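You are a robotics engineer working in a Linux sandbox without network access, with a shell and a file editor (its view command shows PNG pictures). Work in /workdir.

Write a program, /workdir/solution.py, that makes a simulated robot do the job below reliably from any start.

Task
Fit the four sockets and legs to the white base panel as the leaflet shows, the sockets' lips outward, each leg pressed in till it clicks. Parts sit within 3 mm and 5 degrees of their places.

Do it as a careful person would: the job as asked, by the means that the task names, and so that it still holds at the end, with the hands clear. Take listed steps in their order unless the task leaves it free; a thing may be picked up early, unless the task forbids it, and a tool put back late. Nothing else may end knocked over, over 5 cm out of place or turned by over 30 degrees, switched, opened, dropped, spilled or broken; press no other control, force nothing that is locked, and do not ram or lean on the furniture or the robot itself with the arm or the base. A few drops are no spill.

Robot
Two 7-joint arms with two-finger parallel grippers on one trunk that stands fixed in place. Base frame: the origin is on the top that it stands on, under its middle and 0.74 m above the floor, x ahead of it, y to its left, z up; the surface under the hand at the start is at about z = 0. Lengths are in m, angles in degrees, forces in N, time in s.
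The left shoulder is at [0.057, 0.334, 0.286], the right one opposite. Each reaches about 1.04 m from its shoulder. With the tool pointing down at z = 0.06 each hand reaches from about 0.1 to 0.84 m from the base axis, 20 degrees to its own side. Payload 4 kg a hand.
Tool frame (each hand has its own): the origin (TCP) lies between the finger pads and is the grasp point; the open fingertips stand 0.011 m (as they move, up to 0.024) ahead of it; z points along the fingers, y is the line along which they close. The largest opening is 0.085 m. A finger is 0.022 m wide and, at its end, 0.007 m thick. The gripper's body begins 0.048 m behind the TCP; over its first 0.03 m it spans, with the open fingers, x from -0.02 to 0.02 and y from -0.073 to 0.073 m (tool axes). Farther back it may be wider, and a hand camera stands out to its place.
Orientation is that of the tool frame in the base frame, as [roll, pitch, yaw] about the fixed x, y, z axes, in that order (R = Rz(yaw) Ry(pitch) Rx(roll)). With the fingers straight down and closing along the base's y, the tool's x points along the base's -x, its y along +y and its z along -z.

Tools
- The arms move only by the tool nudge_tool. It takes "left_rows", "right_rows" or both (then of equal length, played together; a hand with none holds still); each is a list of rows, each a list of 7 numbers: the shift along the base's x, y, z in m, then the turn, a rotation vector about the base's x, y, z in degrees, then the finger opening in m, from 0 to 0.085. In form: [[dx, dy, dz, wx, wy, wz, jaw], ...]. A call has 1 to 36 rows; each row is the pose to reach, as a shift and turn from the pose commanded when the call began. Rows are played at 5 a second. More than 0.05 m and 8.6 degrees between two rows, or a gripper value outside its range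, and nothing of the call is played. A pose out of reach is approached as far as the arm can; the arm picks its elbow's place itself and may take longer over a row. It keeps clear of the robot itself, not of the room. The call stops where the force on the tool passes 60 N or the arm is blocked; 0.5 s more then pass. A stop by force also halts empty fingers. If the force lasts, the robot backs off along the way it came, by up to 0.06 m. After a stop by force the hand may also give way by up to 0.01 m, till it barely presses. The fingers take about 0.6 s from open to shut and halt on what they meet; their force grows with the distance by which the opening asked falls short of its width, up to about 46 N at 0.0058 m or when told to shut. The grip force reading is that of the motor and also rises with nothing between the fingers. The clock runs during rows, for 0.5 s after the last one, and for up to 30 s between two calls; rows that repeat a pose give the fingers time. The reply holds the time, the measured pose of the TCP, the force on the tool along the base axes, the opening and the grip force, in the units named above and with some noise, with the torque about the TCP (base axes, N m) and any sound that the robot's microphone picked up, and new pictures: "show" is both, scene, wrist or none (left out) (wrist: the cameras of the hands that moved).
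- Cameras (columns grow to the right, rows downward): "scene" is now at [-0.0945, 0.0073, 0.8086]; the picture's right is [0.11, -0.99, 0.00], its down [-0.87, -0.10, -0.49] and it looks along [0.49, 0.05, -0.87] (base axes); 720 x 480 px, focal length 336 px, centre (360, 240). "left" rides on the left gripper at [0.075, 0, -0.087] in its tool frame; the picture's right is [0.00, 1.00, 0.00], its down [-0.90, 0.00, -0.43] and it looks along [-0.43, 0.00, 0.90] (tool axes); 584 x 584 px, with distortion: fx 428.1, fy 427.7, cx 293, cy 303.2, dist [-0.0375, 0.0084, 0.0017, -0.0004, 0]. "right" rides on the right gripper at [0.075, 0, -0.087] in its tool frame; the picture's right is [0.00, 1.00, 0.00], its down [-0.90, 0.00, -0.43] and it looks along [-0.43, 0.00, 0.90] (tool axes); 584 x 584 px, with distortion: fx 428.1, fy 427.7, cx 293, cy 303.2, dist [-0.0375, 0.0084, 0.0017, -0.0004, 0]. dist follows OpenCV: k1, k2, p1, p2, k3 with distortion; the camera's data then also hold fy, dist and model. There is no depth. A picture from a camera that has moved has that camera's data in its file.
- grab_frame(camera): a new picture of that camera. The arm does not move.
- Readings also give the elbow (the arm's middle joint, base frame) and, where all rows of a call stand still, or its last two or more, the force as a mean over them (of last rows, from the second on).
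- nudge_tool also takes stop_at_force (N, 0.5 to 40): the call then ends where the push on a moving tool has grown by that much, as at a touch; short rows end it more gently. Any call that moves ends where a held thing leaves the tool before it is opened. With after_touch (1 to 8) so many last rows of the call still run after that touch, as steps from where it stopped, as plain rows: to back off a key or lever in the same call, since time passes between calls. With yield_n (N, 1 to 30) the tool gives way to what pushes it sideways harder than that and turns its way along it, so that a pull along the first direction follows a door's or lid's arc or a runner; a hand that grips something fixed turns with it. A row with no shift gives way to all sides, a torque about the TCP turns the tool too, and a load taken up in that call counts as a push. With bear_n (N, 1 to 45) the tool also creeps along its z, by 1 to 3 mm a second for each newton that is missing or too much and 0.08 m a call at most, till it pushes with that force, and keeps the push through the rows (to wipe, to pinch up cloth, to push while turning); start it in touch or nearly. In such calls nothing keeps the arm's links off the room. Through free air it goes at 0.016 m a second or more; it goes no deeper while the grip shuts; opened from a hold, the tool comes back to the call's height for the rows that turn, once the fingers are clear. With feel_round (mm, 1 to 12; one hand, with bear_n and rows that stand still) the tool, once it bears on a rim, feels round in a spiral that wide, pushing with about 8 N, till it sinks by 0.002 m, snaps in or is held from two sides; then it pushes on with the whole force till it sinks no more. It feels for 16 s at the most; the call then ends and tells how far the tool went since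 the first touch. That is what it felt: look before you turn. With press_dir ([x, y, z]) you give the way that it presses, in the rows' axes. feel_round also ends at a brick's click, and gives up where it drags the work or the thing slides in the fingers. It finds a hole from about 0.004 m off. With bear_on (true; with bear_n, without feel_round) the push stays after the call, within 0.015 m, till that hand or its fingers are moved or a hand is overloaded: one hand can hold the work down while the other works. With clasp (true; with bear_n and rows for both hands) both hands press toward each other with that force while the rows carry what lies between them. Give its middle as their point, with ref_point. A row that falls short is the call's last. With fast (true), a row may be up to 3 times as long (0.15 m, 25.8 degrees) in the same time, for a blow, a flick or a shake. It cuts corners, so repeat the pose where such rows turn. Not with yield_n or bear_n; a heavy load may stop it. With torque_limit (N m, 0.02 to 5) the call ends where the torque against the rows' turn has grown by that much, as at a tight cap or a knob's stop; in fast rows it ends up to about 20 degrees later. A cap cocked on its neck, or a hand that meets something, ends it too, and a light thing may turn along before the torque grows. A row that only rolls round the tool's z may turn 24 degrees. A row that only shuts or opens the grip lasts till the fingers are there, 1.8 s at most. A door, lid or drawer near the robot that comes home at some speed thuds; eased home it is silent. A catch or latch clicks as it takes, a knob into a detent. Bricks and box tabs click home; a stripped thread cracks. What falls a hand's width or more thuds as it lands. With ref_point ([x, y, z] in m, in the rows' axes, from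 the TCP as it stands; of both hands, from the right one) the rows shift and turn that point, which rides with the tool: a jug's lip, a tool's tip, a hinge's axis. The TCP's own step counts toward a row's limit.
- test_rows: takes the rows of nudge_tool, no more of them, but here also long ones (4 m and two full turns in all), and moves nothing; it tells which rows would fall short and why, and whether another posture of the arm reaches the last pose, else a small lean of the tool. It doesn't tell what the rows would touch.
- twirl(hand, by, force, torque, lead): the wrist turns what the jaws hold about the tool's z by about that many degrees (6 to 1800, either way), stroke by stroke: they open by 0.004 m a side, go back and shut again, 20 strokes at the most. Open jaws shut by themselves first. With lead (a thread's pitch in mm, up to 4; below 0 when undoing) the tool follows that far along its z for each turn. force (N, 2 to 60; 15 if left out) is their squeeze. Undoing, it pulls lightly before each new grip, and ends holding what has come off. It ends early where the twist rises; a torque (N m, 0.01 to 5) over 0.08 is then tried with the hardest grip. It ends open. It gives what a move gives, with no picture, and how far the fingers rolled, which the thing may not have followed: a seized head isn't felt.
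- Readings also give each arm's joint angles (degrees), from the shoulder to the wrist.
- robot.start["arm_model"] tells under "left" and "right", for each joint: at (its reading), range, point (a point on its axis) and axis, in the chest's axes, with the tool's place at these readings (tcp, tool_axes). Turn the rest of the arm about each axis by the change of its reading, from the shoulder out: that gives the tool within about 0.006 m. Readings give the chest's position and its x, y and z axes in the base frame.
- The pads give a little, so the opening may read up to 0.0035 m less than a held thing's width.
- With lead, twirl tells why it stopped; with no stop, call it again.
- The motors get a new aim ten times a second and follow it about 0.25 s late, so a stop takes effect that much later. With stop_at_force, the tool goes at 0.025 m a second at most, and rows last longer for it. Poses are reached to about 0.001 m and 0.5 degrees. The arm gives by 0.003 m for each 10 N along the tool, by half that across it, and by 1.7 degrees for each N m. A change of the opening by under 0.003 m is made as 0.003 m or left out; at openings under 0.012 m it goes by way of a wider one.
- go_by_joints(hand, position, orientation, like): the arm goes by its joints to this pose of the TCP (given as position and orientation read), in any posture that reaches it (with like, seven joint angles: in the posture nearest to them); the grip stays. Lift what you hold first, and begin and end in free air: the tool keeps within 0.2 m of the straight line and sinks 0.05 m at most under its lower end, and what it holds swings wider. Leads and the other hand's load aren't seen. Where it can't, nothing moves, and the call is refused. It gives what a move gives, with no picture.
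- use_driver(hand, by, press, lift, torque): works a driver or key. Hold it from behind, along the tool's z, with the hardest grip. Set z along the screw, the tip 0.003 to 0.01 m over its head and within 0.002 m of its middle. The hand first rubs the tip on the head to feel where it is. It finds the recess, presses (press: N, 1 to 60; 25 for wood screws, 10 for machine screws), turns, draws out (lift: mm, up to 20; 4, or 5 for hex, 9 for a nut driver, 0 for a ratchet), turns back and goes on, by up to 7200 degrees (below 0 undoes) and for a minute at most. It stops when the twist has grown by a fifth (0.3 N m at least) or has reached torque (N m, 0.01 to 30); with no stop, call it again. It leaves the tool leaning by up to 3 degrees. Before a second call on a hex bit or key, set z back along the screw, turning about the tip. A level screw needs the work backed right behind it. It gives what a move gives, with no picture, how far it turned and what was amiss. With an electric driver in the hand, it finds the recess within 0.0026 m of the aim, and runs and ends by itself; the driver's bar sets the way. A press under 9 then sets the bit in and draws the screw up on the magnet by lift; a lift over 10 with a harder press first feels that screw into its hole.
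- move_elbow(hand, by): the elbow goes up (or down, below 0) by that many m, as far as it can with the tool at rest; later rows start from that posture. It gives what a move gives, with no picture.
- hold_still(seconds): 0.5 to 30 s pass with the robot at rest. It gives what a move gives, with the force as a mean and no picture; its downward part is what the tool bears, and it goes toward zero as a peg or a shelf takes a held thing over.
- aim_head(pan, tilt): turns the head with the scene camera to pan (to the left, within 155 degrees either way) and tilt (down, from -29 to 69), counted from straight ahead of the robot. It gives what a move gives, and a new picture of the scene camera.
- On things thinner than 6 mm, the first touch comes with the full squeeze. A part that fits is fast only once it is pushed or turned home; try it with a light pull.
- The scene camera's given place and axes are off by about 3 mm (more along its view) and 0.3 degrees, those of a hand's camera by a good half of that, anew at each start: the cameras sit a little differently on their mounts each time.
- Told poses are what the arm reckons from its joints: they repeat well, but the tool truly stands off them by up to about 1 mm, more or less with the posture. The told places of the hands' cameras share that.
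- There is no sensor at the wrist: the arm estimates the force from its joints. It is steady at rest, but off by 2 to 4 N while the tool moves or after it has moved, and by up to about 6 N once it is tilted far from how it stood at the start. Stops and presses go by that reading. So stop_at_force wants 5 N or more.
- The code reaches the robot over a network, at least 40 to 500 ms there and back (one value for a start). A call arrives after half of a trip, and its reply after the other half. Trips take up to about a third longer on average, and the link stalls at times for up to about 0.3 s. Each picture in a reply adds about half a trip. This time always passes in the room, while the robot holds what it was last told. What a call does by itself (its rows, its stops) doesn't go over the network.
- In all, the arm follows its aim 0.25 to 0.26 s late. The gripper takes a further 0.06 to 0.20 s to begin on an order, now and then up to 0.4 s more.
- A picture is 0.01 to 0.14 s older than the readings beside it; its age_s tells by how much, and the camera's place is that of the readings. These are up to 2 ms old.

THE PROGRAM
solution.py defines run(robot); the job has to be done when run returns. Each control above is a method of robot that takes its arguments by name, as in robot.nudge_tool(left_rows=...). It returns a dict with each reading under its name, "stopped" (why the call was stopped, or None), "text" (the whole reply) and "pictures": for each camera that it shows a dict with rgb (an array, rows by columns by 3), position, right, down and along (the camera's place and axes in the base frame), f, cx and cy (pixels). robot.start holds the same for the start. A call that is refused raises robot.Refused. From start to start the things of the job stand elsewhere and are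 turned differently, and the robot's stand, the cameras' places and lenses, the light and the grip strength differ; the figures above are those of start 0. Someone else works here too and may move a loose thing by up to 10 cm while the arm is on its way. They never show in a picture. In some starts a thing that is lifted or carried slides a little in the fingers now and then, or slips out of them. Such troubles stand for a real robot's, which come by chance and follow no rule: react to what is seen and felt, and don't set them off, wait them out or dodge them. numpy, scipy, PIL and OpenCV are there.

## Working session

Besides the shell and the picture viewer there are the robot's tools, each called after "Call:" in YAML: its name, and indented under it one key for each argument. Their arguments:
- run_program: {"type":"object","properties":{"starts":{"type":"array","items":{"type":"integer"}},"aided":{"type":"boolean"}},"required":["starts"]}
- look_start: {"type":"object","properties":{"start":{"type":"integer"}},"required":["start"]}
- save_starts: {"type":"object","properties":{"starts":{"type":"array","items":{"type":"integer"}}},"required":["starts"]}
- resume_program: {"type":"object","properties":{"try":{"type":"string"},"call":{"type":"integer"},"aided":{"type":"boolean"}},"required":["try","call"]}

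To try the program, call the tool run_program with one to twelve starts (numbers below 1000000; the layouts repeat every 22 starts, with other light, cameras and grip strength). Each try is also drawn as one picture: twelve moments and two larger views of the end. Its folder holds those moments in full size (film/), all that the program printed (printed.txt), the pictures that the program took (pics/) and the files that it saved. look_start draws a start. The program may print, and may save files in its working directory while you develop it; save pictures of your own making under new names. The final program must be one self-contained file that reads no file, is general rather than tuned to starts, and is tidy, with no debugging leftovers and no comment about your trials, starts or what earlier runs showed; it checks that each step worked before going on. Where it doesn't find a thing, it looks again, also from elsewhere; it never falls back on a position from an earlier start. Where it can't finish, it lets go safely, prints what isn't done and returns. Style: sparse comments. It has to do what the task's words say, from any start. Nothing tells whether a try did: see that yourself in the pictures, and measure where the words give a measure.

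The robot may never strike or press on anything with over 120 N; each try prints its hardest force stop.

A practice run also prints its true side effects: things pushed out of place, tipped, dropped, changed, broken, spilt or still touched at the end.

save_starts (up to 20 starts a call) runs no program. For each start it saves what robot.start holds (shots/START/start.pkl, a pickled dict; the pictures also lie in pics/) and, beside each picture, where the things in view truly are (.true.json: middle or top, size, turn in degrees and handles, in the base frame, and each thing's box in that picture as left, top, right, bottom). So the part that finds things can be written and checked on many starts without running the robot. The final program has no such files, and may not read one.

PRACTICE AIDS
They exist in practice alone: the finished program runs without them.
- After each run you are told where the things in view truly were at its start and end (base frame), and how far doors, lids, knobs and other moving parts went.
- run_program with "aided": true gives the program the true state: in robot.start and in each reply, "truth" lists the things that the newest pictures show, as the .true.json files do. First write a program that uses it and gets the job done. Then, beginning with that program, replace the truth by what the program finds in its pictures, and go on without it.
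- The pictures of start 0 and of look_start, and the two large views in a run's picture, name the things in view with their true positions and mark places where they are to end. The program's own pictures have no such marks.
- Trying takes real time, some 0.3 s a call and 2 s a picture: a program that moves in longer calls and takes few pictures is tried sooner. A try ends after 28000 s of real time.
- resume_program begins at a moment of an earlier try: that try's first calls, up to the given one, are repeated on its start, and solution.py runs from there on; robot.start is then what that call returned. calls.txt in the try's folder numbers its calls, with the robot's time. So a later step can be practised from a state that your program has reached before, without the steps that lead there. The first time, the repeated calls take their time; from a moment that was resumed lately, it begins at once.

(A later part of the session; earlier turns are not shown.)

```bash
cd /workdir && cat src/d_find.py src/e_arm.py
```

```text
# ---------------------------------------------------------------- finding things

LYING = (0.02, 0.02, 1e-5, 1e-5, 1e-5, 0.2)
CONVINCING = {SOCKET: 0.3, LEG: 0.2, PANEL: 0.25}
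SURE = {SOCKET: 0.42, LEG: 0.3}


class Patterns:
    """A shape's edges and silhouette from all sides, for a coarse search."""
    CELL, HALF, BINS, SLIDE = 3 * MM, 21, 8, 8

    def __init__(self, shape, directions):
        self.shape, self.turns = shape, []
        grid = np.mgrid[-self.HALF:self.HALF + 1:2, -self.HALF:self.HALF + 1:2].reshape(2, -1).T * self.CELL
        rows = []
        for direction in directions:
            R, eye = swing(direction, -Z), shape.middle + 0.45 * direction
            points, across, _ = shape.edges(eye)
            local = (points - eye) @ R.T
            flat = (local[:, :2] * 0.45 / local[:, 2:])[::2]
            slant = np.arctan2(*(across[::2] @ R.T)[:, 1::-1].T)
            rays = shape.middle + np.c_[grid, np.zeros(len(grid))] @ R
            inside = np.any([np.less(*p.span(eye, rays)) for p in shape.prisms], 0)
            around = (cv2.dilate(inside.reshape(self.HALF + 1, -1).astype(np.uint8), np.ones((3, 3))).ravel() > 0) & ~inside
            weights = np.r_[np.full(len(flat), 1 / len(flat)), np.full(inside.sum(), 0.7 / inside.sum()),
                            np.full(around.sum(), -0.5 / around.sum())]
            for spin in np.arange(0, 360, 12):
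                S = turn(Z, spin)
                cells = np.round(np.r_[flat, grid[inside], grid[around]] @ S[:2, :2].T / self.CELL).astype(int)
                cells = np.clip(cells + self.HALF, 0, 2 * self.HALF)
                layer = np.full(len(cells), self.BINS)
                layer[:len(flat)] = np.round((slant + np.radians(spin)) / np.pi * self.BINS) % self.BINS
                rows.append((np.ravel_multi_index((layer, cells[:, 1], cells[:, 0]), self.window()), weights))
                self.turns.append(S @ R)
        columns, weights = (np.concatenate(part) for part in zip(*rows))
        self.matrix = sparse.csr_matrix((weights.astype(np.float32), columns,
                                         np.cumsum([0] + [len(r[0]) for r in rows])),
                                        shape=(len(rows), np.prod(self.window())))

    def window(self):
        return self.BINS + 1, 2 * self.HALF + 1, 2 * self.HALF + 1

    def guesses(self, view, point, count):
        """The likeliest poses of the shape near the point."""
        frame = swing(Z, unit(point - view.T[:3, 3]))
        size = 2 * (self.HALF + self.SLIDE) + 1
        v, u = (np.mgrid[:3 * size, :3 * size] - (3 * size - 1) / 2) * self.CELL / 3
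        at = view.project(point + u[..., None] * frame[:, 0] + v[..., None] * frame[:, 1])
        clear = sample(view.clear, at, cv2.BORDER_CONSTANT)
        grey = sample(view.grey, at) * clear + 0.4 * (1 - clear)
        layers = cv2.GaussianBlur(np.dstack([np.log(sample(view.light, at) + 20), 0.4 * grey]), (0, 0), 0.8)
        gx, gy = (cv2.Sobel(layers, cv2.CV_32F, dx, 1 - dx) / 8 for dx in (1, 0))
        near_grey = cv2.dilate(grey, np.ones((3, 3))) * clear
        maps = []
        for a in np.arange(self.BINS) * np.pi / self.BINS:
            c, s = float(np.cos(a)), float(np.sin(a))
            edge = np.maximum(np.abs(gx * c + gy * s) - 1.2 * np.abs(gy * c - gx * s) - 0.004, 0).sum(2)
            edge = cv2.dilate(edge / (edge + 0.025) * near_grey, np.ones((3, 3)))
            maps.append(cv2.GaussianBlur(edge, (0, 0), 1.2))
        maps = np.array(maps + [grey], np.float32)[:, 1::3, 1::3]
        slides = np.lib.stride_tricks.sliding_window_view(maps, (2 * self.SLIDE + 1,) * 2, (1, 2))
        scores = self.matrix @ slides.reshape(self.matrix.shape[1], -1)
        found = []
        for i in np.argsort(-scores.max(1))[:40 * count]:
            dv, du = (np.array(divmod(scores[i].argmax(), 2 * self.SLIDE + 1)) - self.SLIDE) * self.CELL
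            R = frame @ self.turns[i]
            T = pose(R, point + du * frame[:, 0] + dv * frame[:, 1] - R @ self.shape.middle)
            if len(found) < count and all(unlike(self.shape, T, other)[1] > 25 for other in found):
                found.append(T)
        return found


def unlike(shape, A, B):
    """Distance and angle between two poses of a part; a leg's spin doesn't count."""
    distance = np.linalg.norm(apply(A, shape.middle) - apply(B, shape.middle))
    return distance, angle(A[:3, 2], B[:3, 2]) if shape is LEG else apart(A, B)[1]


def all_patterns():
    k = np.arange(160) + 0.5
    z, around = 1 - k / 80, k * np.pi * (3 - np.sqrt(5))
    sphere = np.c_[np.sqrt(1 - z * z) * np.cos(around), np.sqrt(1 - z * z) * np.sin(around), z]
    return [Patterns(SOCKET, sphere), Patterns(LEG, [turn(Y, a) @ Z for a in range(5, 180, 10)])]


def mosaic(views, layer, grid):
    """Each view's layer on the grid of points; NaN where the view doesn't show it."""
    found = []
    for view in views:
        at = view.project(grid)
        found.append(np.where(sample(view.clear, at, cv2.BORDER_CONSTANT) > 0.5, sample(layer(view), at), np.nan))
    return np.array(found)


def level_grid(x0, x1, y0, y1, z, cell):
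    x, y = np.mgrid[x0:x1:cell, y0:y1:cell]
    return np.dstack([x, y, np.full(x.shape, z)])


def table_blueness(views, side):
    grid = level_grid(0.3, 0.66, *sorted((0.24 * side, 0.56 * side)), 0, 4 * MM)
    return np.nanmedian(mosaic(views, lambda v: v.blueness, grid))


def find_panel(views):
    cell = 5 * MM
    grid = level_grid(0.1, 0.9, -0.45, 0.45, PANEL_TOP, cell)
    white = mosaic(views, lambda v: 0.5 * (v.white + v.grey), grid)
    seen = np.isfinite(white).sum(0)
    white = (np.nansum(white - 0.5, 0) / np.maximum(seen, 1)).astype(np.float32)
    offsets = level_grid(-0.25, 0.251, -0.27, 0.271, 0, cell)
    best = -np.inf, None
    for yaw in range(-40, 41, 2):
        beyond = (np.abs(offsets @ turn(Z, yaw))[..., :2] - PANEL.corners[:, :2].max(0)).max(2)
        kernel = (beyond < 0) * (1.0 + (beyond > -0.02)) - 2.0 * ((beyond > 0) & (beyond < 0.02))
        scores = cv2.filter2D(white, -1, kernel.astype(np.float32), borderType=cv2.BORDER_CONSTANT)
        if scores.max() > best[0]:
            best = scores.max(), pose(turn(Z, yaw), grid[np.unravel_index(scores.argmax(), scores.shape)])
    return fit(PANEL, best[1], views, (12, 8, 5, 3, 2), LYING)


def best_panel(views, guesses):
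    """The panel's pose that the views bear out best, from the guesses and from a search."""
    fits = [fit(PANEL, T, views, (15, 10, 6, 4, 2, 1.5), LYING) for T in guesses + [find_panel(views)]]
    return max(fits, key=lambda T: support(PANEL, T, views))


def find_leaflet(view, panel):
    """The stand's pose, from the pale area that its sheet and its base cover in the scene picture."""
    pale = (ramp(view.blueness - view.brown, 0.05, 0.2) - 0.5) * (1 - view.cover(hulls(PANEL, panel)))
    corners = LEAFLET.corners

    def place(x):
        return pose(turn(Z, x[2] * 250) @ UPRIGHT, (x[0], x[1], 0))

    def misfit(x):
        T = place(x)
        return -(pale * view.cover([apply(T, corners[[0, 1, 4, 5]]), apply(T, corners[[1, 2, 5, 6]])])).sum()

    x = np.array([panel[0, 3] - 0.3, panel[1, 3], 0])
    for step in (0.016, 0.016, 0.016, 0.008, 0.008, 0.004, 0.004):
        x = min((x + step * np.array(d) - step for d in np.ndindex(3, 3, 3)), key=misfit)
    return place(x)


def boards_under(legs):
    """Legs that lie side by side in their cradles tell where their board is."""
    cradled = [T for T in legs if abs(T[2, 3] - 0.041) < 0.006 and abs(T[2, 2]) < 0.1]
    return [pose(turn(Z, heading(-A[:3, 2] - B[:3, 2])), (A[:3, 3] + B[:3, 3] + 0.1225 * (A[:3, 2] + B[:3, 2])) * [0.5, 0.5, 0])
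            for i, A in enumerate(cradled) for B in cradled[:i] if abs(apart(A, B)[0] - 0.09) < 0.01]


def rate(shape, T, views):
    """Edge support, lessened where the silhouette doesn't stand out or the part couldn't lie so."""
    inside, around = np.zeros(2), np.zeros(2)
    for view in views:
        body = view.cover(hulls(shape, T))
        for total, mask in ((inside, body), (around, cv2.dilate(body, np.ones((13, 13), np.uint8)) - body)):
            where = (mask > 0) & (view.clear > 0)
            total += view.grey[where].sum(), where.sum() + 1
    filled, lowest = inside[0] / inside[1], apply(T, shape.corners)[:, 2].min()
    return (support(shape, T, views) * ramp(filled, 0.3, 0.8) * ramp(filled - around[0] / around[1], 0.1, 0.4)
            * ramp(lowest, -0.012, -0.005) * ramp(-lowest, -0.07, -0.05))


def variants(shape, T):
    """Poses like T: tipped a little and, for a socket, lying flat either way up."""
    tipped = [pose(turn(axis, 12) @ T[:3, :3], T[:3, 3]) for axis in (X, -X, Y, -Y)]
    flat = [pose(turn(Z, heading(T[:3, 0])) @ R, T[:3, 3]) for R in (np.eye(3), FLIP)]
    return [T] + tipped + flat * (shape is SOCKET)


def identify(patterns, views, point):
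    """The best-rated part near the point: (rating, shape, pose)."""
    def rated(shape, T, reaches):
        T = fit(shape, T, views, reaches)
        return rate(shape, T, views), shape, T

    def best(tried):
        return max(tried, key=lambda t: t[0])

    probe = point + np.c_[circle(0.04, n=8), np.zeros(8)]
    views = sorted((v for v in views if v.shows(v.project(probe)).sum() > 4),
                   key=lambda v: -v.shows(v.project(probe)).sum() + np.linalg.norm(v.T[:3, 3] - point))[:3]
    if not views:
        return 0, SOCKET, pose(p=point)
    rating, shape, T = best(rated(kind.shape, fit(kind.shape, T, [lead], (5, 4), (0.006,) * 3 + (0.3,) * 3), (7, 5, 3, 2))
                            for lead in views[:2] for kind in patterns
                            for T in kind.guesses(lead, point, 4 if kind.shape is SOCKET else 2))
    if 0.1 < rating < SURE[shape]:
        rating, shape, T = best(rated(shape, U, (6, 4, 3, 2, 2)) for U in variants(shape, T))
    return rated(shape, T, (3, 2, 1.5, 1))


def stands_alone(shape, T, things):
    return all(np.linalg.norm(apply(T, shape.middle) - apply(U, other.middle)) > 0.025 for other, U in things)


def find_parts(patterns, views, bounds, known):
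    """What may be sockets and legs within the bounds, other than the known ones, as (rating, shape, pose)."""
    grid = level_grid(bounds[0] - 0.08, bounds[1] + 0.08, bounds[2] - 0.08, bounds[3] + 0.08, 0.03, 4 * MM)
    untried = np.zeros(grid.shape[:2])
    untried[20:-20, 20:-20] = 1
    known, found = list(known), []
    for _ in range(24):
        bodies = [h for shape, T in known for h in hulls(shape, T)]
        grey = mosaic(views, lambda v: v.grey * (1 - v.cover(bodies, 2)), grid)
        seen = np.isfinite(grey).sum(0)
        grey = np.where(seen > 0, 0.5 * np.nansum(grey, 0) / np.maximum(seen, 1)
                        + 0.5 * np.nan_to_num(grey, nan=1).min(0), 0).astype(np.float32)
        grey -= cv2.morphologyEx(grey, cv2.MORPH_OPEN, np.ones((21, 21)))
        blobs = (cv2.GaussianBlur(grey, (0, 0), 4) - 0.5 * cv2.GaussianBlur(grey, (0, 0), 12)) * untried
        if blobs.max() < 0.2:
            break
        point = grid[np.unravel_index(blobs.argmax(), blobs.shape)]
        rating, shape, T = identify(patterns, views, point)
        dbg('seed', point[:2], 'blob %.2f rating %.2f' % (blobs.max(), rating), NAMES.get(shape), quiet=True)  #DBG
        untried *= np.linalg.norm(grid - point, axis=2) > 0.025
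        if rating > 0.1 and stands_alone(shape, T, known):
            found.append((rating, shape, T))
            if rating > CONVINCING[shape]:
                known.append((shape, T))
    return found


# ---------------------------------------------------------------- arms

OPEN = 0.085
CAMERA_AT = np.array([0.075, 0, -0.087])


def tip(gap):
    """How far the fingertips stand ahead of the TCP."""
    return np.sqrt(0.05715 ** 2 - (gap / 2 - 0.005) ** 2) - 0.0327


def fingers(gap):
    """Boxes around the pads and the links behind them, in the tool frame."""
    half, end = gap / 2, tip(gap)
    return [np.array([(x, side * y, z) for x in (-wide, wide) for y, z in section])
            for side in (-1, 1)
            for wide, section in ((0.011, [(half, end), (half + 0.007, end), (half, end - 0.038),
                                           (half + 0.017, end - 0.034)]),
                                  (0.019, [(half + 0.004, end - 0.036), (half + 0.029, end - 0.044),
                                           (0.012, -0.07), (max(half + 0.03, 0.055), -0.07)]))]


def downward(twist):
    """Fingers straight down, with the camera's side toward the heading twist."""
    return turn(Z, twist) @ FLIP


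def viewpoint(target, twist, slant, distance, aside=-15):
    """Tool pose whose camera sees the target from slant degrees off vertical, aside degrees off the tool's z."""
    R = turn(Z, twist) @ turn(Y, slant + aside) @ FLIP
    return pose(R, target - R @ (CAMERA_AT + distance * (turn(Y, aside) @ Z)))


def stretch(A, B, long_way=False):
    """Poses from A to B, one for each row, that lean and twist evenly and start and stop gently."""
    leans = [swing(-Z, T[:3, 2]) for T in (A, B)]
    t0, t1 = (heading(S.T @ T[:3, 0]) for S, T in zip(leans, (A, B)))
    twist = (t1 - t0 + 180) % 360 - 180
    if long_way:
        twist -= 360 * np.sign(twist)
    s0, s1 = (rotvec(S) for S in leans)
    shift = B[:3, 3] - A[:3, 3]
    size = max(np.linalg.norm(shift) / 0.04, (abs(twist) + np.degrees(np.linalg.norm(s1 - s0))) / 8)
    n = int(np.ceil(size + 1.3))
    speed = np.minimum(np.minimum(np.arange(n), np.arange(n)[::-1]) + 0.35, 1)
    return [pose(from_rotvec(s0 + (s1 - s0) * k) @ downward(t0 + twist * k), A[:3, 3] + shift * k)
            for k in np.cumsum(speed) / speed.sum()]


class Chain:
    """An arm's kinematics; it predicts the postures that nudge_tool takes."""

    def __init__(self, start, name):
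        model, axes = start["arm_model"][name], np.array(start["chest axes"], float)
        self.zero = np.radians(model["at"])
        self.low, self.high = np.radians(model["range"]).T
        self.points = np.array(model["point"]) @ axes + start["chest position"]
        self.axes = unit(np.array(model["axis"]) @ axes)
        self.tool = pose(Rotation.from_matrix((np.array(model["tool_axes"]) @ axes).T).as_matrix(),
                         model["tcp"] @ axes + start["chest position"])
        self.cross = np.array([np.cross(np.eye(3), a) for a in self.axes])

    def forward(self, q):
        d = (q - self.zero)[:, None, None]
        turns = np.eye(3) + np.sin(d) * self.cross + (1 - np.cos(d)) * (self.cross @ self.cross)
        R, t, points, axes = np.eye(3), np.zeros(3), np.empty((7, 3)), np.empty((7, 3))
        for i in range(7):
            points[i], axes[i] = R @ self.points[i] + t, R @ self.axes[i]
            R = R @ turns[i]
            t = points[i] - R @ self.points[i]
        return pose(R, t) @ self.tool, points, axes

    def forearm(self, q):
        """Points under the forearm, from the elbow to the wrist."""
        points = self.forward(q)[1]
        line = np.linspace(points[3], points[5], 8)
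        return (line[:, None] + np.r_[np.c_[circle(0.05, n=6), np.full(6, -0.03)], [-0.055 * Z]]).reshape(-1, 3)

    def slack(self, q):
        return np.degrees(np.minimum(q - self.low, self.high - q).min())

    def strain(self, postures):
        """A cost that grows as the joints near their limits toward the end of a path."""
        return max(1 - min(self.slack(q) for q in postures[len(postures) // 2:]) / 20, 0) * 3

    def awkward(self, T):
        """A cost for tool poses that put the wrist very near the shoulder or very far from it."""
        wrist = T[:3, 3] - T[:3, 2] * np.linalg.norm(self.tool[:3, 3] - self.points[5])
        distance = np.linalg.norm(wrist - self.points[1])
        return max(0.3 - distance, distance - 0.7, 0) * 50 if 0.26 < distance < 0.733 else np.inf

    def follow(self, q, poses):
        """The joint angles along the poses, or None where a joint runs out of travel."""
        postures, least = [], min(4.0, self.slack(q) - 2)
        for goal in poses:
            for _ in range(8):
                T, points, axes = self.forward(q)
                error = np.r_[goal[:3, 3] - T[:3, 3], cv2.Rodrigues(goal[:3, :3] @ T[:3, :3].T)[0][:, 0]]
                J = np.r_[np.cross(axes, T[:3, 3] - points).T, axes.T]
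                step = J.T @ np.linalg.solve(J @ J.T + 1e-4 * np.eye(6), error)
                q = q + step * min(1, 0.3 / max(np.abs(step).max(), 1e-9))
                if np.abs(error).max() < 0.004:
                    break
            else:
                return None
            if self.slack(q) < least:
                return None
            postures.append(q)
        return postures
```

```bash
cd /workdir && cat src/f_hand.py src/g_plan.py
```

```text
def cloud(bodies, spacing=0.008):
    """Points on the edges and faces of convex bodies."""
    k = np.linspace(0, 1, 13)[:, None, None, None]
    points = np.vstack([(b[:, None] * k + b * (1 - k)).reshape(-1, 3) for b in bodies])
    return np.vstack(list(bodies) + [points[np.unique(np.round(points / spacing), axis=0, return_index=True)[1]]])


def box(x0, x1, half_width, z0, z1):
    return np.array([(x, y, z) for x in (x0, x1) for y in (-half_width, half_width) for z in (z0, z1)])


# The gripper's body, the two camera housings and the wrist, in the tool frame.
HAND = np.vstack([cloud([box(-0.02, 0.02, 0.073, -0.078, -0.048), box(0.03, 0.102, 0.018, -0.12, -0.076),
                         box(-0.062, -0.03, 0.025, -0.112, -0.073), box(0, 0.087, 0.048, -0.178, -0.133)], 0.014)]
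                 + [np.c_[circle(0.047, n=16), np.full(16, z)] for z in np.arange(-0.36, -0.06, 0.02)])
SOCKET_POINTS = cloud([p.corners for p in SOCKET.prisms])


@functools.lru_cache(None)
def empty_hand(gap):
    return np.vstack([HAND, cloud(fingers(gap), 0.005)])


def hand_points(gap, held=None):
    """Points on the hand and what it holds, in the tool frame."""
    return np.vstack([empty_hand(round(gap, 3))] + ([apply(held.grip, held.shape.corners)] if held else []))


class Terrain:
    """The height of what stands on the table."""
    CELL, REACHES = 3 * MM, (0, 1, 2, 4, 6, 9)

    def __init__(self, things):
        grid = level_grid(0, 0.96, -0.75, 0.75, 0, self.CELL)
        height = np.zeros(grid.shape[:2], np.float32)
        for shape, T in things:
            for prism in shape.prisms:
                corners = apply(T, prism.corners)
                (i0, i1), (j0, j1) = self.cells(np.array([corners.min(0), corners.max(0)]))
                patch = np.s_[i0:i1 + 1, j0:j1 + 1]
                near, far = prism.span(apply(inverse(T), corners.mean(0) * [1, 1, 0] + 20 * Z),
                                       apply(inverse(T), grid[patch].reshape(-1, 3)))
                top = np.where(near < far, 20 * (1 - near), 0).reshape(height[patch].shape)
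                height[patch] = np.maximum(height[patch], top)
        self.heights = [cv2.dilate(height, cv2.getStructuringElement(cv2.MORPH_ELLIPSE, (2 * r + 1,) * 2))
                        for r in self.REACHES]

    def cells(self, points):
        return np.clip(np.round((points[:, :2] + [0, 0.75]) / self.CELL).astype(int), 0, (319, 499)).T

    def clearance(self, points):
        """About how near the points come to anything; below 0 they are inside it."""
        points = points[points[:, 2] < 0.31]
        if len(points) == 0:
            return 0.03
        i, j = self.cells(points)
        return min(max((points[:, 2] - height[i, j]).min(), r * self.CELL if r else -1)
                   for r, height in zip(self.REACHES, self.heights))


class Trouble(Exception):
    """A step didn't work."""


class Miss(Trouble):
    """A step didn't work, but the part is still held and the table is as it was."""


class Arm:
    def __init__(self, robot, name, side):
        self.robot, self.name, self.side = robot, name, side
        self.chain = Chain(robot.start, name)
        self.mount, self.brown, self.held, self.rest = np.eye(4), None, None, None
        self.jaw, self.offsets, self.clicks = OPEN, [], 0
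        self.read(robot.start)
        self.aim, self.strained = self.pose, False

    def read(self, reply):
        """Takes in a reply. Poses are reckoned as the camera's place is."""
        self.reply = reply
        R = Rotation.from_euler("xyz", reply[self.name + "_orientation"], degrees=True).as_matrix()
        position = np.array(reply[self.name + "_position"])
        picture = reply.get("pictures", {}).get(self.name)
        if picture is not None:
            self.offsets.append(picture["position"] - R @ CAMERA_AT - position)
        self.pose = pose(R, position + (np.mean(self.offsets, 0) if picture is None else self.offsets[-1]))
        self.joints = np.radians(reply[self.name + "_joint angles"])
        self.gap = reply[self.name + "_finger_gap"]
        self.force = np.array(reply[self.name + "_ft_force"])
        self.clicks += bool(re.search("heard:.*(snap|click)", reply.get("text", "")))

    def check_grip(self):
        if self.held and self.gap < max(self.held.width - 0.005, 0.001):
            name, self.held = NAMES[self.held.shape], None
            raise Trouble("the %s left the fingers" % name)

    def play(self, poses, jaw=None, look=False, pressing=False, **options):
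        """Plays the poses as rows. Tells whether a touch that was asked for ended them."""
        self.jaw = self.jaw if jaw is None else float(np.clip(jaw, 0, OPEN))
        poses = list(poses)
        while poses:
            steps = [difference(T, self.aim) for T in poses[:36]]
            n = next((i for i, d in enumerate(steps) if np.linalg.norm(d[3:]) > 2.4), len(steps))
            rows = [[*d[:3].tolist(), *np.degrees(d[3:]).tolist(), self.jaw] for d in steps[:n]]
            show = {"show": "wrist"} if look and n == len(poses) else {}
            self.read(self.robot.nudge_tool(**{self.name + "_rows": rows}, **show, **options))
            self.aim, poses = poses[n - 1], poses[n:]
            stopped, (shift, tilt) = self.reply["stopped"], apart(self.pose, self.aim)
            dbg('  %s t%.1f n%d' % (self.name[0], self.reply['clock'], n), self.pose[:3, 3], 'off', (difference(self.pose, self.aim) * np.r_[[1e3] * 3, [57.3] * 3]).round(1), 'F', self.force, 'gap', self.gap, options or '', (stopped or '')[:90], [l for l in self.reply['text'].splitlines() if not l.startswith(('left_', 'right_', 'clock', 'chest', 'head', 'left joints', 'right joints', 'stopped'))] or '', 'q', np.degrees(self.joints).round().astype(int).tolist())  #DBG
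            if stopped or not pressing:
                loose = stopped or self.strained or shift > 2 * MM or tilt > 1
                self.aim = nudged(self.aim, difference(self.pose, self.aim) * (1 if loose else 0.3))
            fell_short = not (options or pressing or self.strained) and (shift > 0.015 or tilt > 6)
            self.strained = bool(options or stopped or pressing)
            self.check_grip()
            if stopped and options:
                return True
            if stopped or fell_short:
                raise Trouble("the %s arm stopped: %s" % (self.name, stopped or "out of reach"))
        return False

    def take_posture(self, joints, T):
        self.read(self.robot.go_by_joints(
            hand=self.name, position=(T[:3, 3] - np.mean(self.offsets, 0)).tolist(), like=np.degrees(joints).tolist(),
            orientation=Rotation.from_matrix(T[:3, :3]).as_euler("xyz", degrees=True).tolist()))
        dbg('  %s t%.1f joints' % (self.name[0], self.reply['clock']), self.pose[:3, 3], self.reply['stopped'], 'q', np.degrees(self.joints).round(), 'wanted', np.degrees(joints).round())  #DBG
        self.aim = self.pose
        self.check_grip()

    def move(self, goal, **options):
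        return self.play(stretch(self.aim, goal) + [goal], **options)

    def grip(self, jaw):
        self.play([self.aim] * 4, jaw)

    def creep(self, goal, step, force, **options):
        """Goes straight to the goal in short steps, till a touch."""
        path = difference(goal, self.aim)
        n = int(np.linalg.norm(path[:3]) / step) + 1
        return self.play([nudged(self.aim, path * (i + 1) / n) for i in range(n)], stop_at_force=force, **options)

    def view(self, panel=None):
        if self.name not in self.reply.get("pictures", {}):
            self.play([self.aim], look=True)
        view = View(self.reply["pictures"][self.name], [apply(self.pose, b) for b in fingers(self.gap)])
        view.T = view.told @ self.mount
        if self.brown is not None:
            view.sort_colours(self.brown, panel)
        keep(self, panel)  #DBG
        return view

    def load(self):
        return [(self.held.shape, self.pose @ self.held.grip)] if self.held else []

    def has_room(self, joints, terrain):
        """Whether the forearm is clear of the table, and well away from where the other arm parks."""
        points = self.chain.forearm(joints)
        return terrain.clearance(points) > 0.01 and (points[:, 1] * self.side).min() > -0.3

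    def route(self, joints, A, B, terrain, body):
        """Poses from A to B that the joints allow and that keep the body clear, and the postures along them."""
        if B[1, 3] * self.side < -0.25:
            return None, None
        need = min(0.017, *(terrain.clearance(apply(T, body)) - 0.002 for T in (A, B)))
        lowest = [apply(T, body)[:, 2].min() for T in (A, B)]
        floors = (0.085, 0.12, 0.16, 0.22, 0.3) if apart(A, B)[0] > 0.15 else (0, 0.085, 0.12, 0.16, 0.22)
        found = []
        for long_way in (False, True):
            for floor in floors:
                stops = [A] + [shifted(T, Z * max(floor - low, 0)) for T, low in zip((A, B), lowest)] + [B]
                poses = sum((stretch(stops[i], stops[i + 1], long_way and i == 1) for i in range(3)
                             if i == 1 or apart(stops[i], stops[i + 1])[0] > 0.002), [])[:-1] + [B]
                if all(terrain.clearance(apply(T, body)) >= need for T in poses):
                    postures = self.chain.follow(joints, poses)
                    if postures and all(self.has_room(q, terrain) for q in postures[::-3]):
                        found.append((poses, postures))
                    break
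            if found and self.chain.strain(found[0][1]) < 0.3:
                break
        return min(found, key=lambda f: self.chain.strain(f[1]) + len(f[0]) / 100, default=(None, None))


# ---------------------------------------------------------------- planning

DEPTH = {SOCKET: PEG_LENGTH, LEG: LEG_LENGTH - COLLAR_END}
HOME = {SOCKET: np.eye(4), LEG: pose(FLIP, Z * (TUBE_TOP + COLLAR_END))}
# The fingers' gap on each feature. Only the first three hold a part fit for seating.
TUBE, FOOT, SHAFT, SPIGOT, PLATE, FOOT_FACES, PLATE_FACES = 0.041, 0.0528, 0.033, 0.028, 0.057, 0.0115, 0.004
HOVER, SPARE = 0.08, 0.015
PITCHES = np.arange(-68, 43, 2)


class Part:
    """A socket or a leg: where it lies, and its pose in the tool and the fingers' gap once it is taken."""

    def __init__(self, shape, T, seat=None):
        self.shape, self.name, self.T, self.seat = shape, NAMES[shape], T, seat
        self.grip, self.width, self.misses = None, None, 0

    def middle(self):
        return apply(self.T, self.shape.middle)


def pitched(twist, pitch):
    """Fingers down and then pitched; above 0 the camera's side goes down."""
    return turn(Z, twist) @ turn(Y, pitch) @ FLIP


def grasp(spin, lean, point, depth, width):
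    """The tool pose, in an upright part's frame, whose fingertips reach past the point by the depth."""
    R = pitched(spin, lean)
    return pose(R, point + R @ Z * (depth - tip(width)))


def pinches(edge, outward, width):
    """The two grasps that take a level plate by its faces at a point of its edge."""
    for up in (Z, -Z):
        yield 8, False, pose(np.c_[np.cross(outward, up), up, -outward], edge + outward * (tip(width) - 0.011)), width


def socket_grasps():
    for lean in range(-90, 91, 15):
        height = 0.012 + 0.01 * np.cos(np.radians(lean)) + 0.011 * abs(np.sin(np.radians(lean)))
        for spin in range(-180, 180, 15):
            yield abs(spin) / 240 + abs(lean) / 20, -45 <= lean <= 30, grasp(spin, lean, height * Z, 0.01, TUBE), TUBE
    for lean in range(-180, 180, 10):
        for spin in (0, 180):
            yield 2, False, grasp(spin, lean, [0.003, 0, 0.0025], 0.012, PLATE), PLATE
    plate = SOCKET.prisms[0]
    for point, side in zip(plate.rim[::3], plate.side_of[::3]):
        for spin in (-25, 0, 25):
            yield from pinches(np.r_[point, 0.0025], turn(Z, spin) @ plate.normals[side], PLATE_FACES)


def leg_grasps():
    holds = [(0.4, 0.005, 0.02, FOOT), (1, 0.005, 0.012, FOOT), (0, 0.043, 0.011, SHAFT), (0, 0.053, 0.011, SHAFT),
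             (0, 0.063, 0.011, SHAFT), (1.5, 0.053, 0.005, SHAFT), (3, 0.098, 0.008, SPIGOT)]
    for cost, z, depth, width in holds:
        for slant in (30, 45, 60, 68, 76, 83, 90, 105, 120, 135, 150, -30, -45, -68, -90, -112, -135, -150):
            for spin in range(0, 360, 15):
                G = pose(FLIP) @ grasp(spin, -slant, -z * Z, depth, width)
                yield cost + min(abs(slant - 68) / 12, 2.5), 60 <= slant <= 90 and width != SPIGOT, G, width
    for outward in np.c_[circle(1, n=24), np.zeros(24)]:
        yield from pinches(0.027 * outward + 0.006 * Z, outward, FOOT_FACES)


def lie(shape, R):
    """A cost for letting go of a part turned so: a socket should be upright and a leg level."""
    if shape is LEG:
        return abs(90 - angle(R[:, 2], Z)) / 20
    return angle(R[:, 2], Z) / 20 + 0.5 * R[2, 0]


@functools.lru_cache(None)
def grasps_of(shape):
    """Those grasps in which only the pads meet the part: (cost, whether fit for seating, tool pose, gap)."""
    def free(G, width):
        points = np.vstack([hand_points(width + 0.004), hand_points(width + SPARE) - 0.02 * Z])
        points = apply(G, points[points[:, 2] > -0.13])
        points = points[np.linalg.norm(points - shape.middle, axis=1) < 0.06]
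        return all(prism.depth(points).max() < -0.0005 for prism in shape.prisms)

    return [g for g in (socket_grasps if shape is SOCKET else leg_grasps)() if free(*g[2:])]


def best_pitch(shape, grip):
    return min((lie(shape, pitched(0, pitch) @ grip[:3, :3]) + abs(pitch) / 200, pitch) for pitch in PITCHES)


def same_spin(T, like):
    """A leg's pose T, spun about its own axis to be as near to the pose like as it can."""
    return pose(swing(like[:3, 2], T[:3, 2]) @ like[:3, :3], T[:3, 3])


def backed(T, distance):
    return shifted(T, -distance * T[:3, 2])


def crowding(clearance, wanted):
    return max(1 - clearance / wanted, 0) * 3


def cheapest(options, count):
    return sorted(options, key=lambda option: option[0])[:count]


class Table:
    """What is known to be on the table, and plans to handle it."""

    def __init__(self):
        self.panel, self.leaflet, self.boards, self.parts = None, None, [], []
        self.mishaps = []

    def things(self, without=None):
        return [(p.shape, p.T) for p in self.parts if p is not without]

    def terrain(self, without=None):
        return Terrain([(PANEL, self.panel), (LEAFLET, self.leaflet)] + [(BOARD, T) for T in self.boards]
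                       + self.things(without))

    def home(self, shape, seat):
        return self.panel @ SEATS[seat] @ HOME[shape]

    def seated(self, shape, seat):
        return next((p for p in self.parts if p.shape is shape and p.seat == seat), None)

    def move_panel(self, T):
        self.panel = pose(turn(Z, heading(T[:3, 0])), [*T[:2, 3], PANEL_TOP])
        for part in self.parts:
            if part.seat is not None:
                part.T = self.home(part.shape, part.seat)

    def in_the_way(self, seat, but=None):
        """The loose parts that lie where this seat's socket or leg is to go."""
        room = apply(self.home(SOCKET, seat), SOCKET_POINTS * [1, 1, 0])
        return [p for p in self.parts if p.seat is None and p is not but
                and Terrain([(p.shape, p.T)]).clearance(room) < 0.006]

    def open_seats(self, part):
        """The seats that can take the part now, the nearest first."""
        seats = [i for i in range(4) if not self.seated(part.shape, i) and not self.in_the_way(i, part)
                 and (part.shape is SOCKET or self.seated(SOCKET, i))]
        return sorted(seats, key=lambda i: np.linalg.norm(self.home(SOCKET, i)[:3, 3] - part.middle()))

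    def bad_luck(self, T):
        """A cost for tool poses like those that have failed."""
        return sum(distance < 0.03 and turned < 25 for distance, turned in (apart(T, U) for U in self.mishaps))

    def places(self, arm, part, seat):
        """Tool poses that put the part in its place, each with a cost."""
        home = self.home(part.shape, seat)
        if part.shape is SOCKET:
            return [(0, home @ inverse(part.grip))]
        tools = [home @ pose(turn(Z, a)) @ inverse(part.grip) for a in range(0, 360, 12)]
        return cheapest(((angle(T[:3, 2] * [1, 1, 0], [0.4, -arm.side, 0]) / 60, T) for T in tools), 16)

    def sight(self, part, seat, tool, terrain):
        """A tool pose like the given one, from which the camera sees the seat past the held part."""
        rays = apply(part.grip, part.shape.corners) - CAMERA_AT
        aside = max(np.degrees(np.arctan2(rays[:, 0], rays[:, 2])).max() + 10, -15)
        slant = np.clip(-np.degrees(np.arctan2(tool[2, 0], -tool[2, 2])) - aside, -38, 20)
        target = apply(self.home(SOCKET, seat), 0.02 * Z if part.shape is LEG else 0.005 * X)
        body = hand_points(part.width, part)
        for distance in np.arange(0.18, 0.4, 0.02):
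            T = viewpoint(target, heading(np.cross(Z, tool[:3, 1])), slant, distance, aside)
            if terrain.clearance(apply(T, body)) > 0.025 and T[2, 3] > tool[2, 3] + 0.035:
                break
        return T

    def spots(self, part):
        """Tool poses that lay the part down in the middle of the panel, each with a cost."""
        pitch = best_pitch(part.shape, part.grip)[1]
        loose = Terrain(self.things(part))
        for x, y in [(x, y) for x in (0, -0.05, 0.05) for y in (0, -0.06, 0.06)]:
            spot = apply(self.panel, (x, y, 0))
            room = loose.clearance(spot + np.c_[np.r_[circle(0.05), circle(0.025)], np.zeros(80)])
            for twist in range(-180, 180, 30):
                T = pose(pitched(twist, pitch))
                points, hand = apply(T @ part.grip, part.shape.corners), apply(T, hand_points(part.width + SPARE))
                height = -min(points[:, 2].min(), hand[:, 2].min() - 0.006)
                T = shifted(T, spot + Z * height - apply(T @ part.grip, part.shape.middle) * [1, 1, 0])
                turned = angle((T @ part.grip)[:3, 2], -X) / 90 if part.shape is LEG else 0
                if room > 0:
                    yield turned + crowding(room, 0.02) + np.hypot(x, y) * 5, T

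    def plan_delivery(self, arm, joints, start, part, seat, terrain):
        """The best tool pose to put the held part into the seat or, with none, to lay it down: (cost, pose)."""
        empty, body = hand_points(part.width + SPARE), hand_points(part.width, part)
        options, best = [], (np.inf, None)
        for cost, T in self.spots(part) if seat is None else self.places(arm, part, seat):
            clearance = terrain.clearance(apply(T, empty))
            if clearance > 0.003:
                options.append((cost + crowding(clearance, 0.012) + self.bad_luck(T) + arm.chain.awkward(T), T))
        for cost, T in cheapest(options, 10):
            if cost >= best[0] - 0.3:
                break
            above = shifted(T, Z * 0.06)
            first = above if seat is None else self.sight(part, seat, T, terrain)
            _, there = arm.route(joints, start, first, terrain, body)
            down = there and arm.chain.follow(there[-1], stretch(first, above) + stretch(above, shifted(T, -Z * 0.01)))
            if down and arm.has_room(down[-1], terrain):
                cost += arm.chain.strain(there[-1:] + down)
                if cost < best[0]:
                    best = cost, T
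                    self.note = np.degrees(down[-1]).round(), round(heading(T[:3, 2]))  #DBG
        return best

    def plan_grasp(self, arm, part, seat):
        """The best way to take the part to the seat or, with none, to lay it down better: (cost, grip, gap)."""
        if part.shape is LEG:
            part.T = part.T @ pose(turn(Z, heading(Z @ part.T[:3, :3])))
        everything, others = self.terrain(), self.terrain(part)
        options, best = [], (np.inf, None, None)
        for cost, seats, tool, width in grasps_of(part.shape):
            G = part.T @ tool
            tilt = angle(G[:3, 2], -Z)
            if tilt < 80 and (seats or seat is None):
                cost = cost if seat is not None else cost / 5 + best_pitch(part.shape, inverse(tool))[0]
                cost += max(tilt - 25, 0) / 30 + abs(G[2, 1]) * (4 if part.shape is LEG else 1) + self.bad_luck(G)
                cost += max(arm.chain.awkward(G), arm.chain.awkward(backed(G, HOVER)))
                clearance = min(others.clearance(apply(backed(G, d), hand_points(width + extra)))
                                for d, extra in ((0, 0), (0, SPARE), (0.015, SPARE), (0.04, SPARE)))
                if clearance > -0.002:
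                    options.append((cost + crowding(clearance, 0.008), G, width))
        for cost, G, width in cheapest(options, 40):
            if cost >= best[0] - 0.5:
                break
            hover, lifted = backed(G, HOVER), shifted(G, Z * 0.06)
            _, there = arm.route(arm.joints, arm.aim, hover, everything, hand_points(OPEN))
            postures = there and arm.chain.follow(there[-1], stretch(hover, G) + stretch(G, lifted))
            if postures and arm.has_room(postures[len(postures) // 2], everything):
                part.grip, part.width = inverse(G) @ part.T, width
                cost += arm.chain.strain(there[-1:] + postures)
                cost += self.plan_delivery(arm, postures[-1], lifted, part, seat, others)[0]
                if cost < best[0]:
                    best = cost, part.grip, width
                    self.notes = 'tilt %.0f' % angle(G[:3, 2], -Z), width, np.degrees(there[-1]).round(), self.note  #DBG
        return best
```

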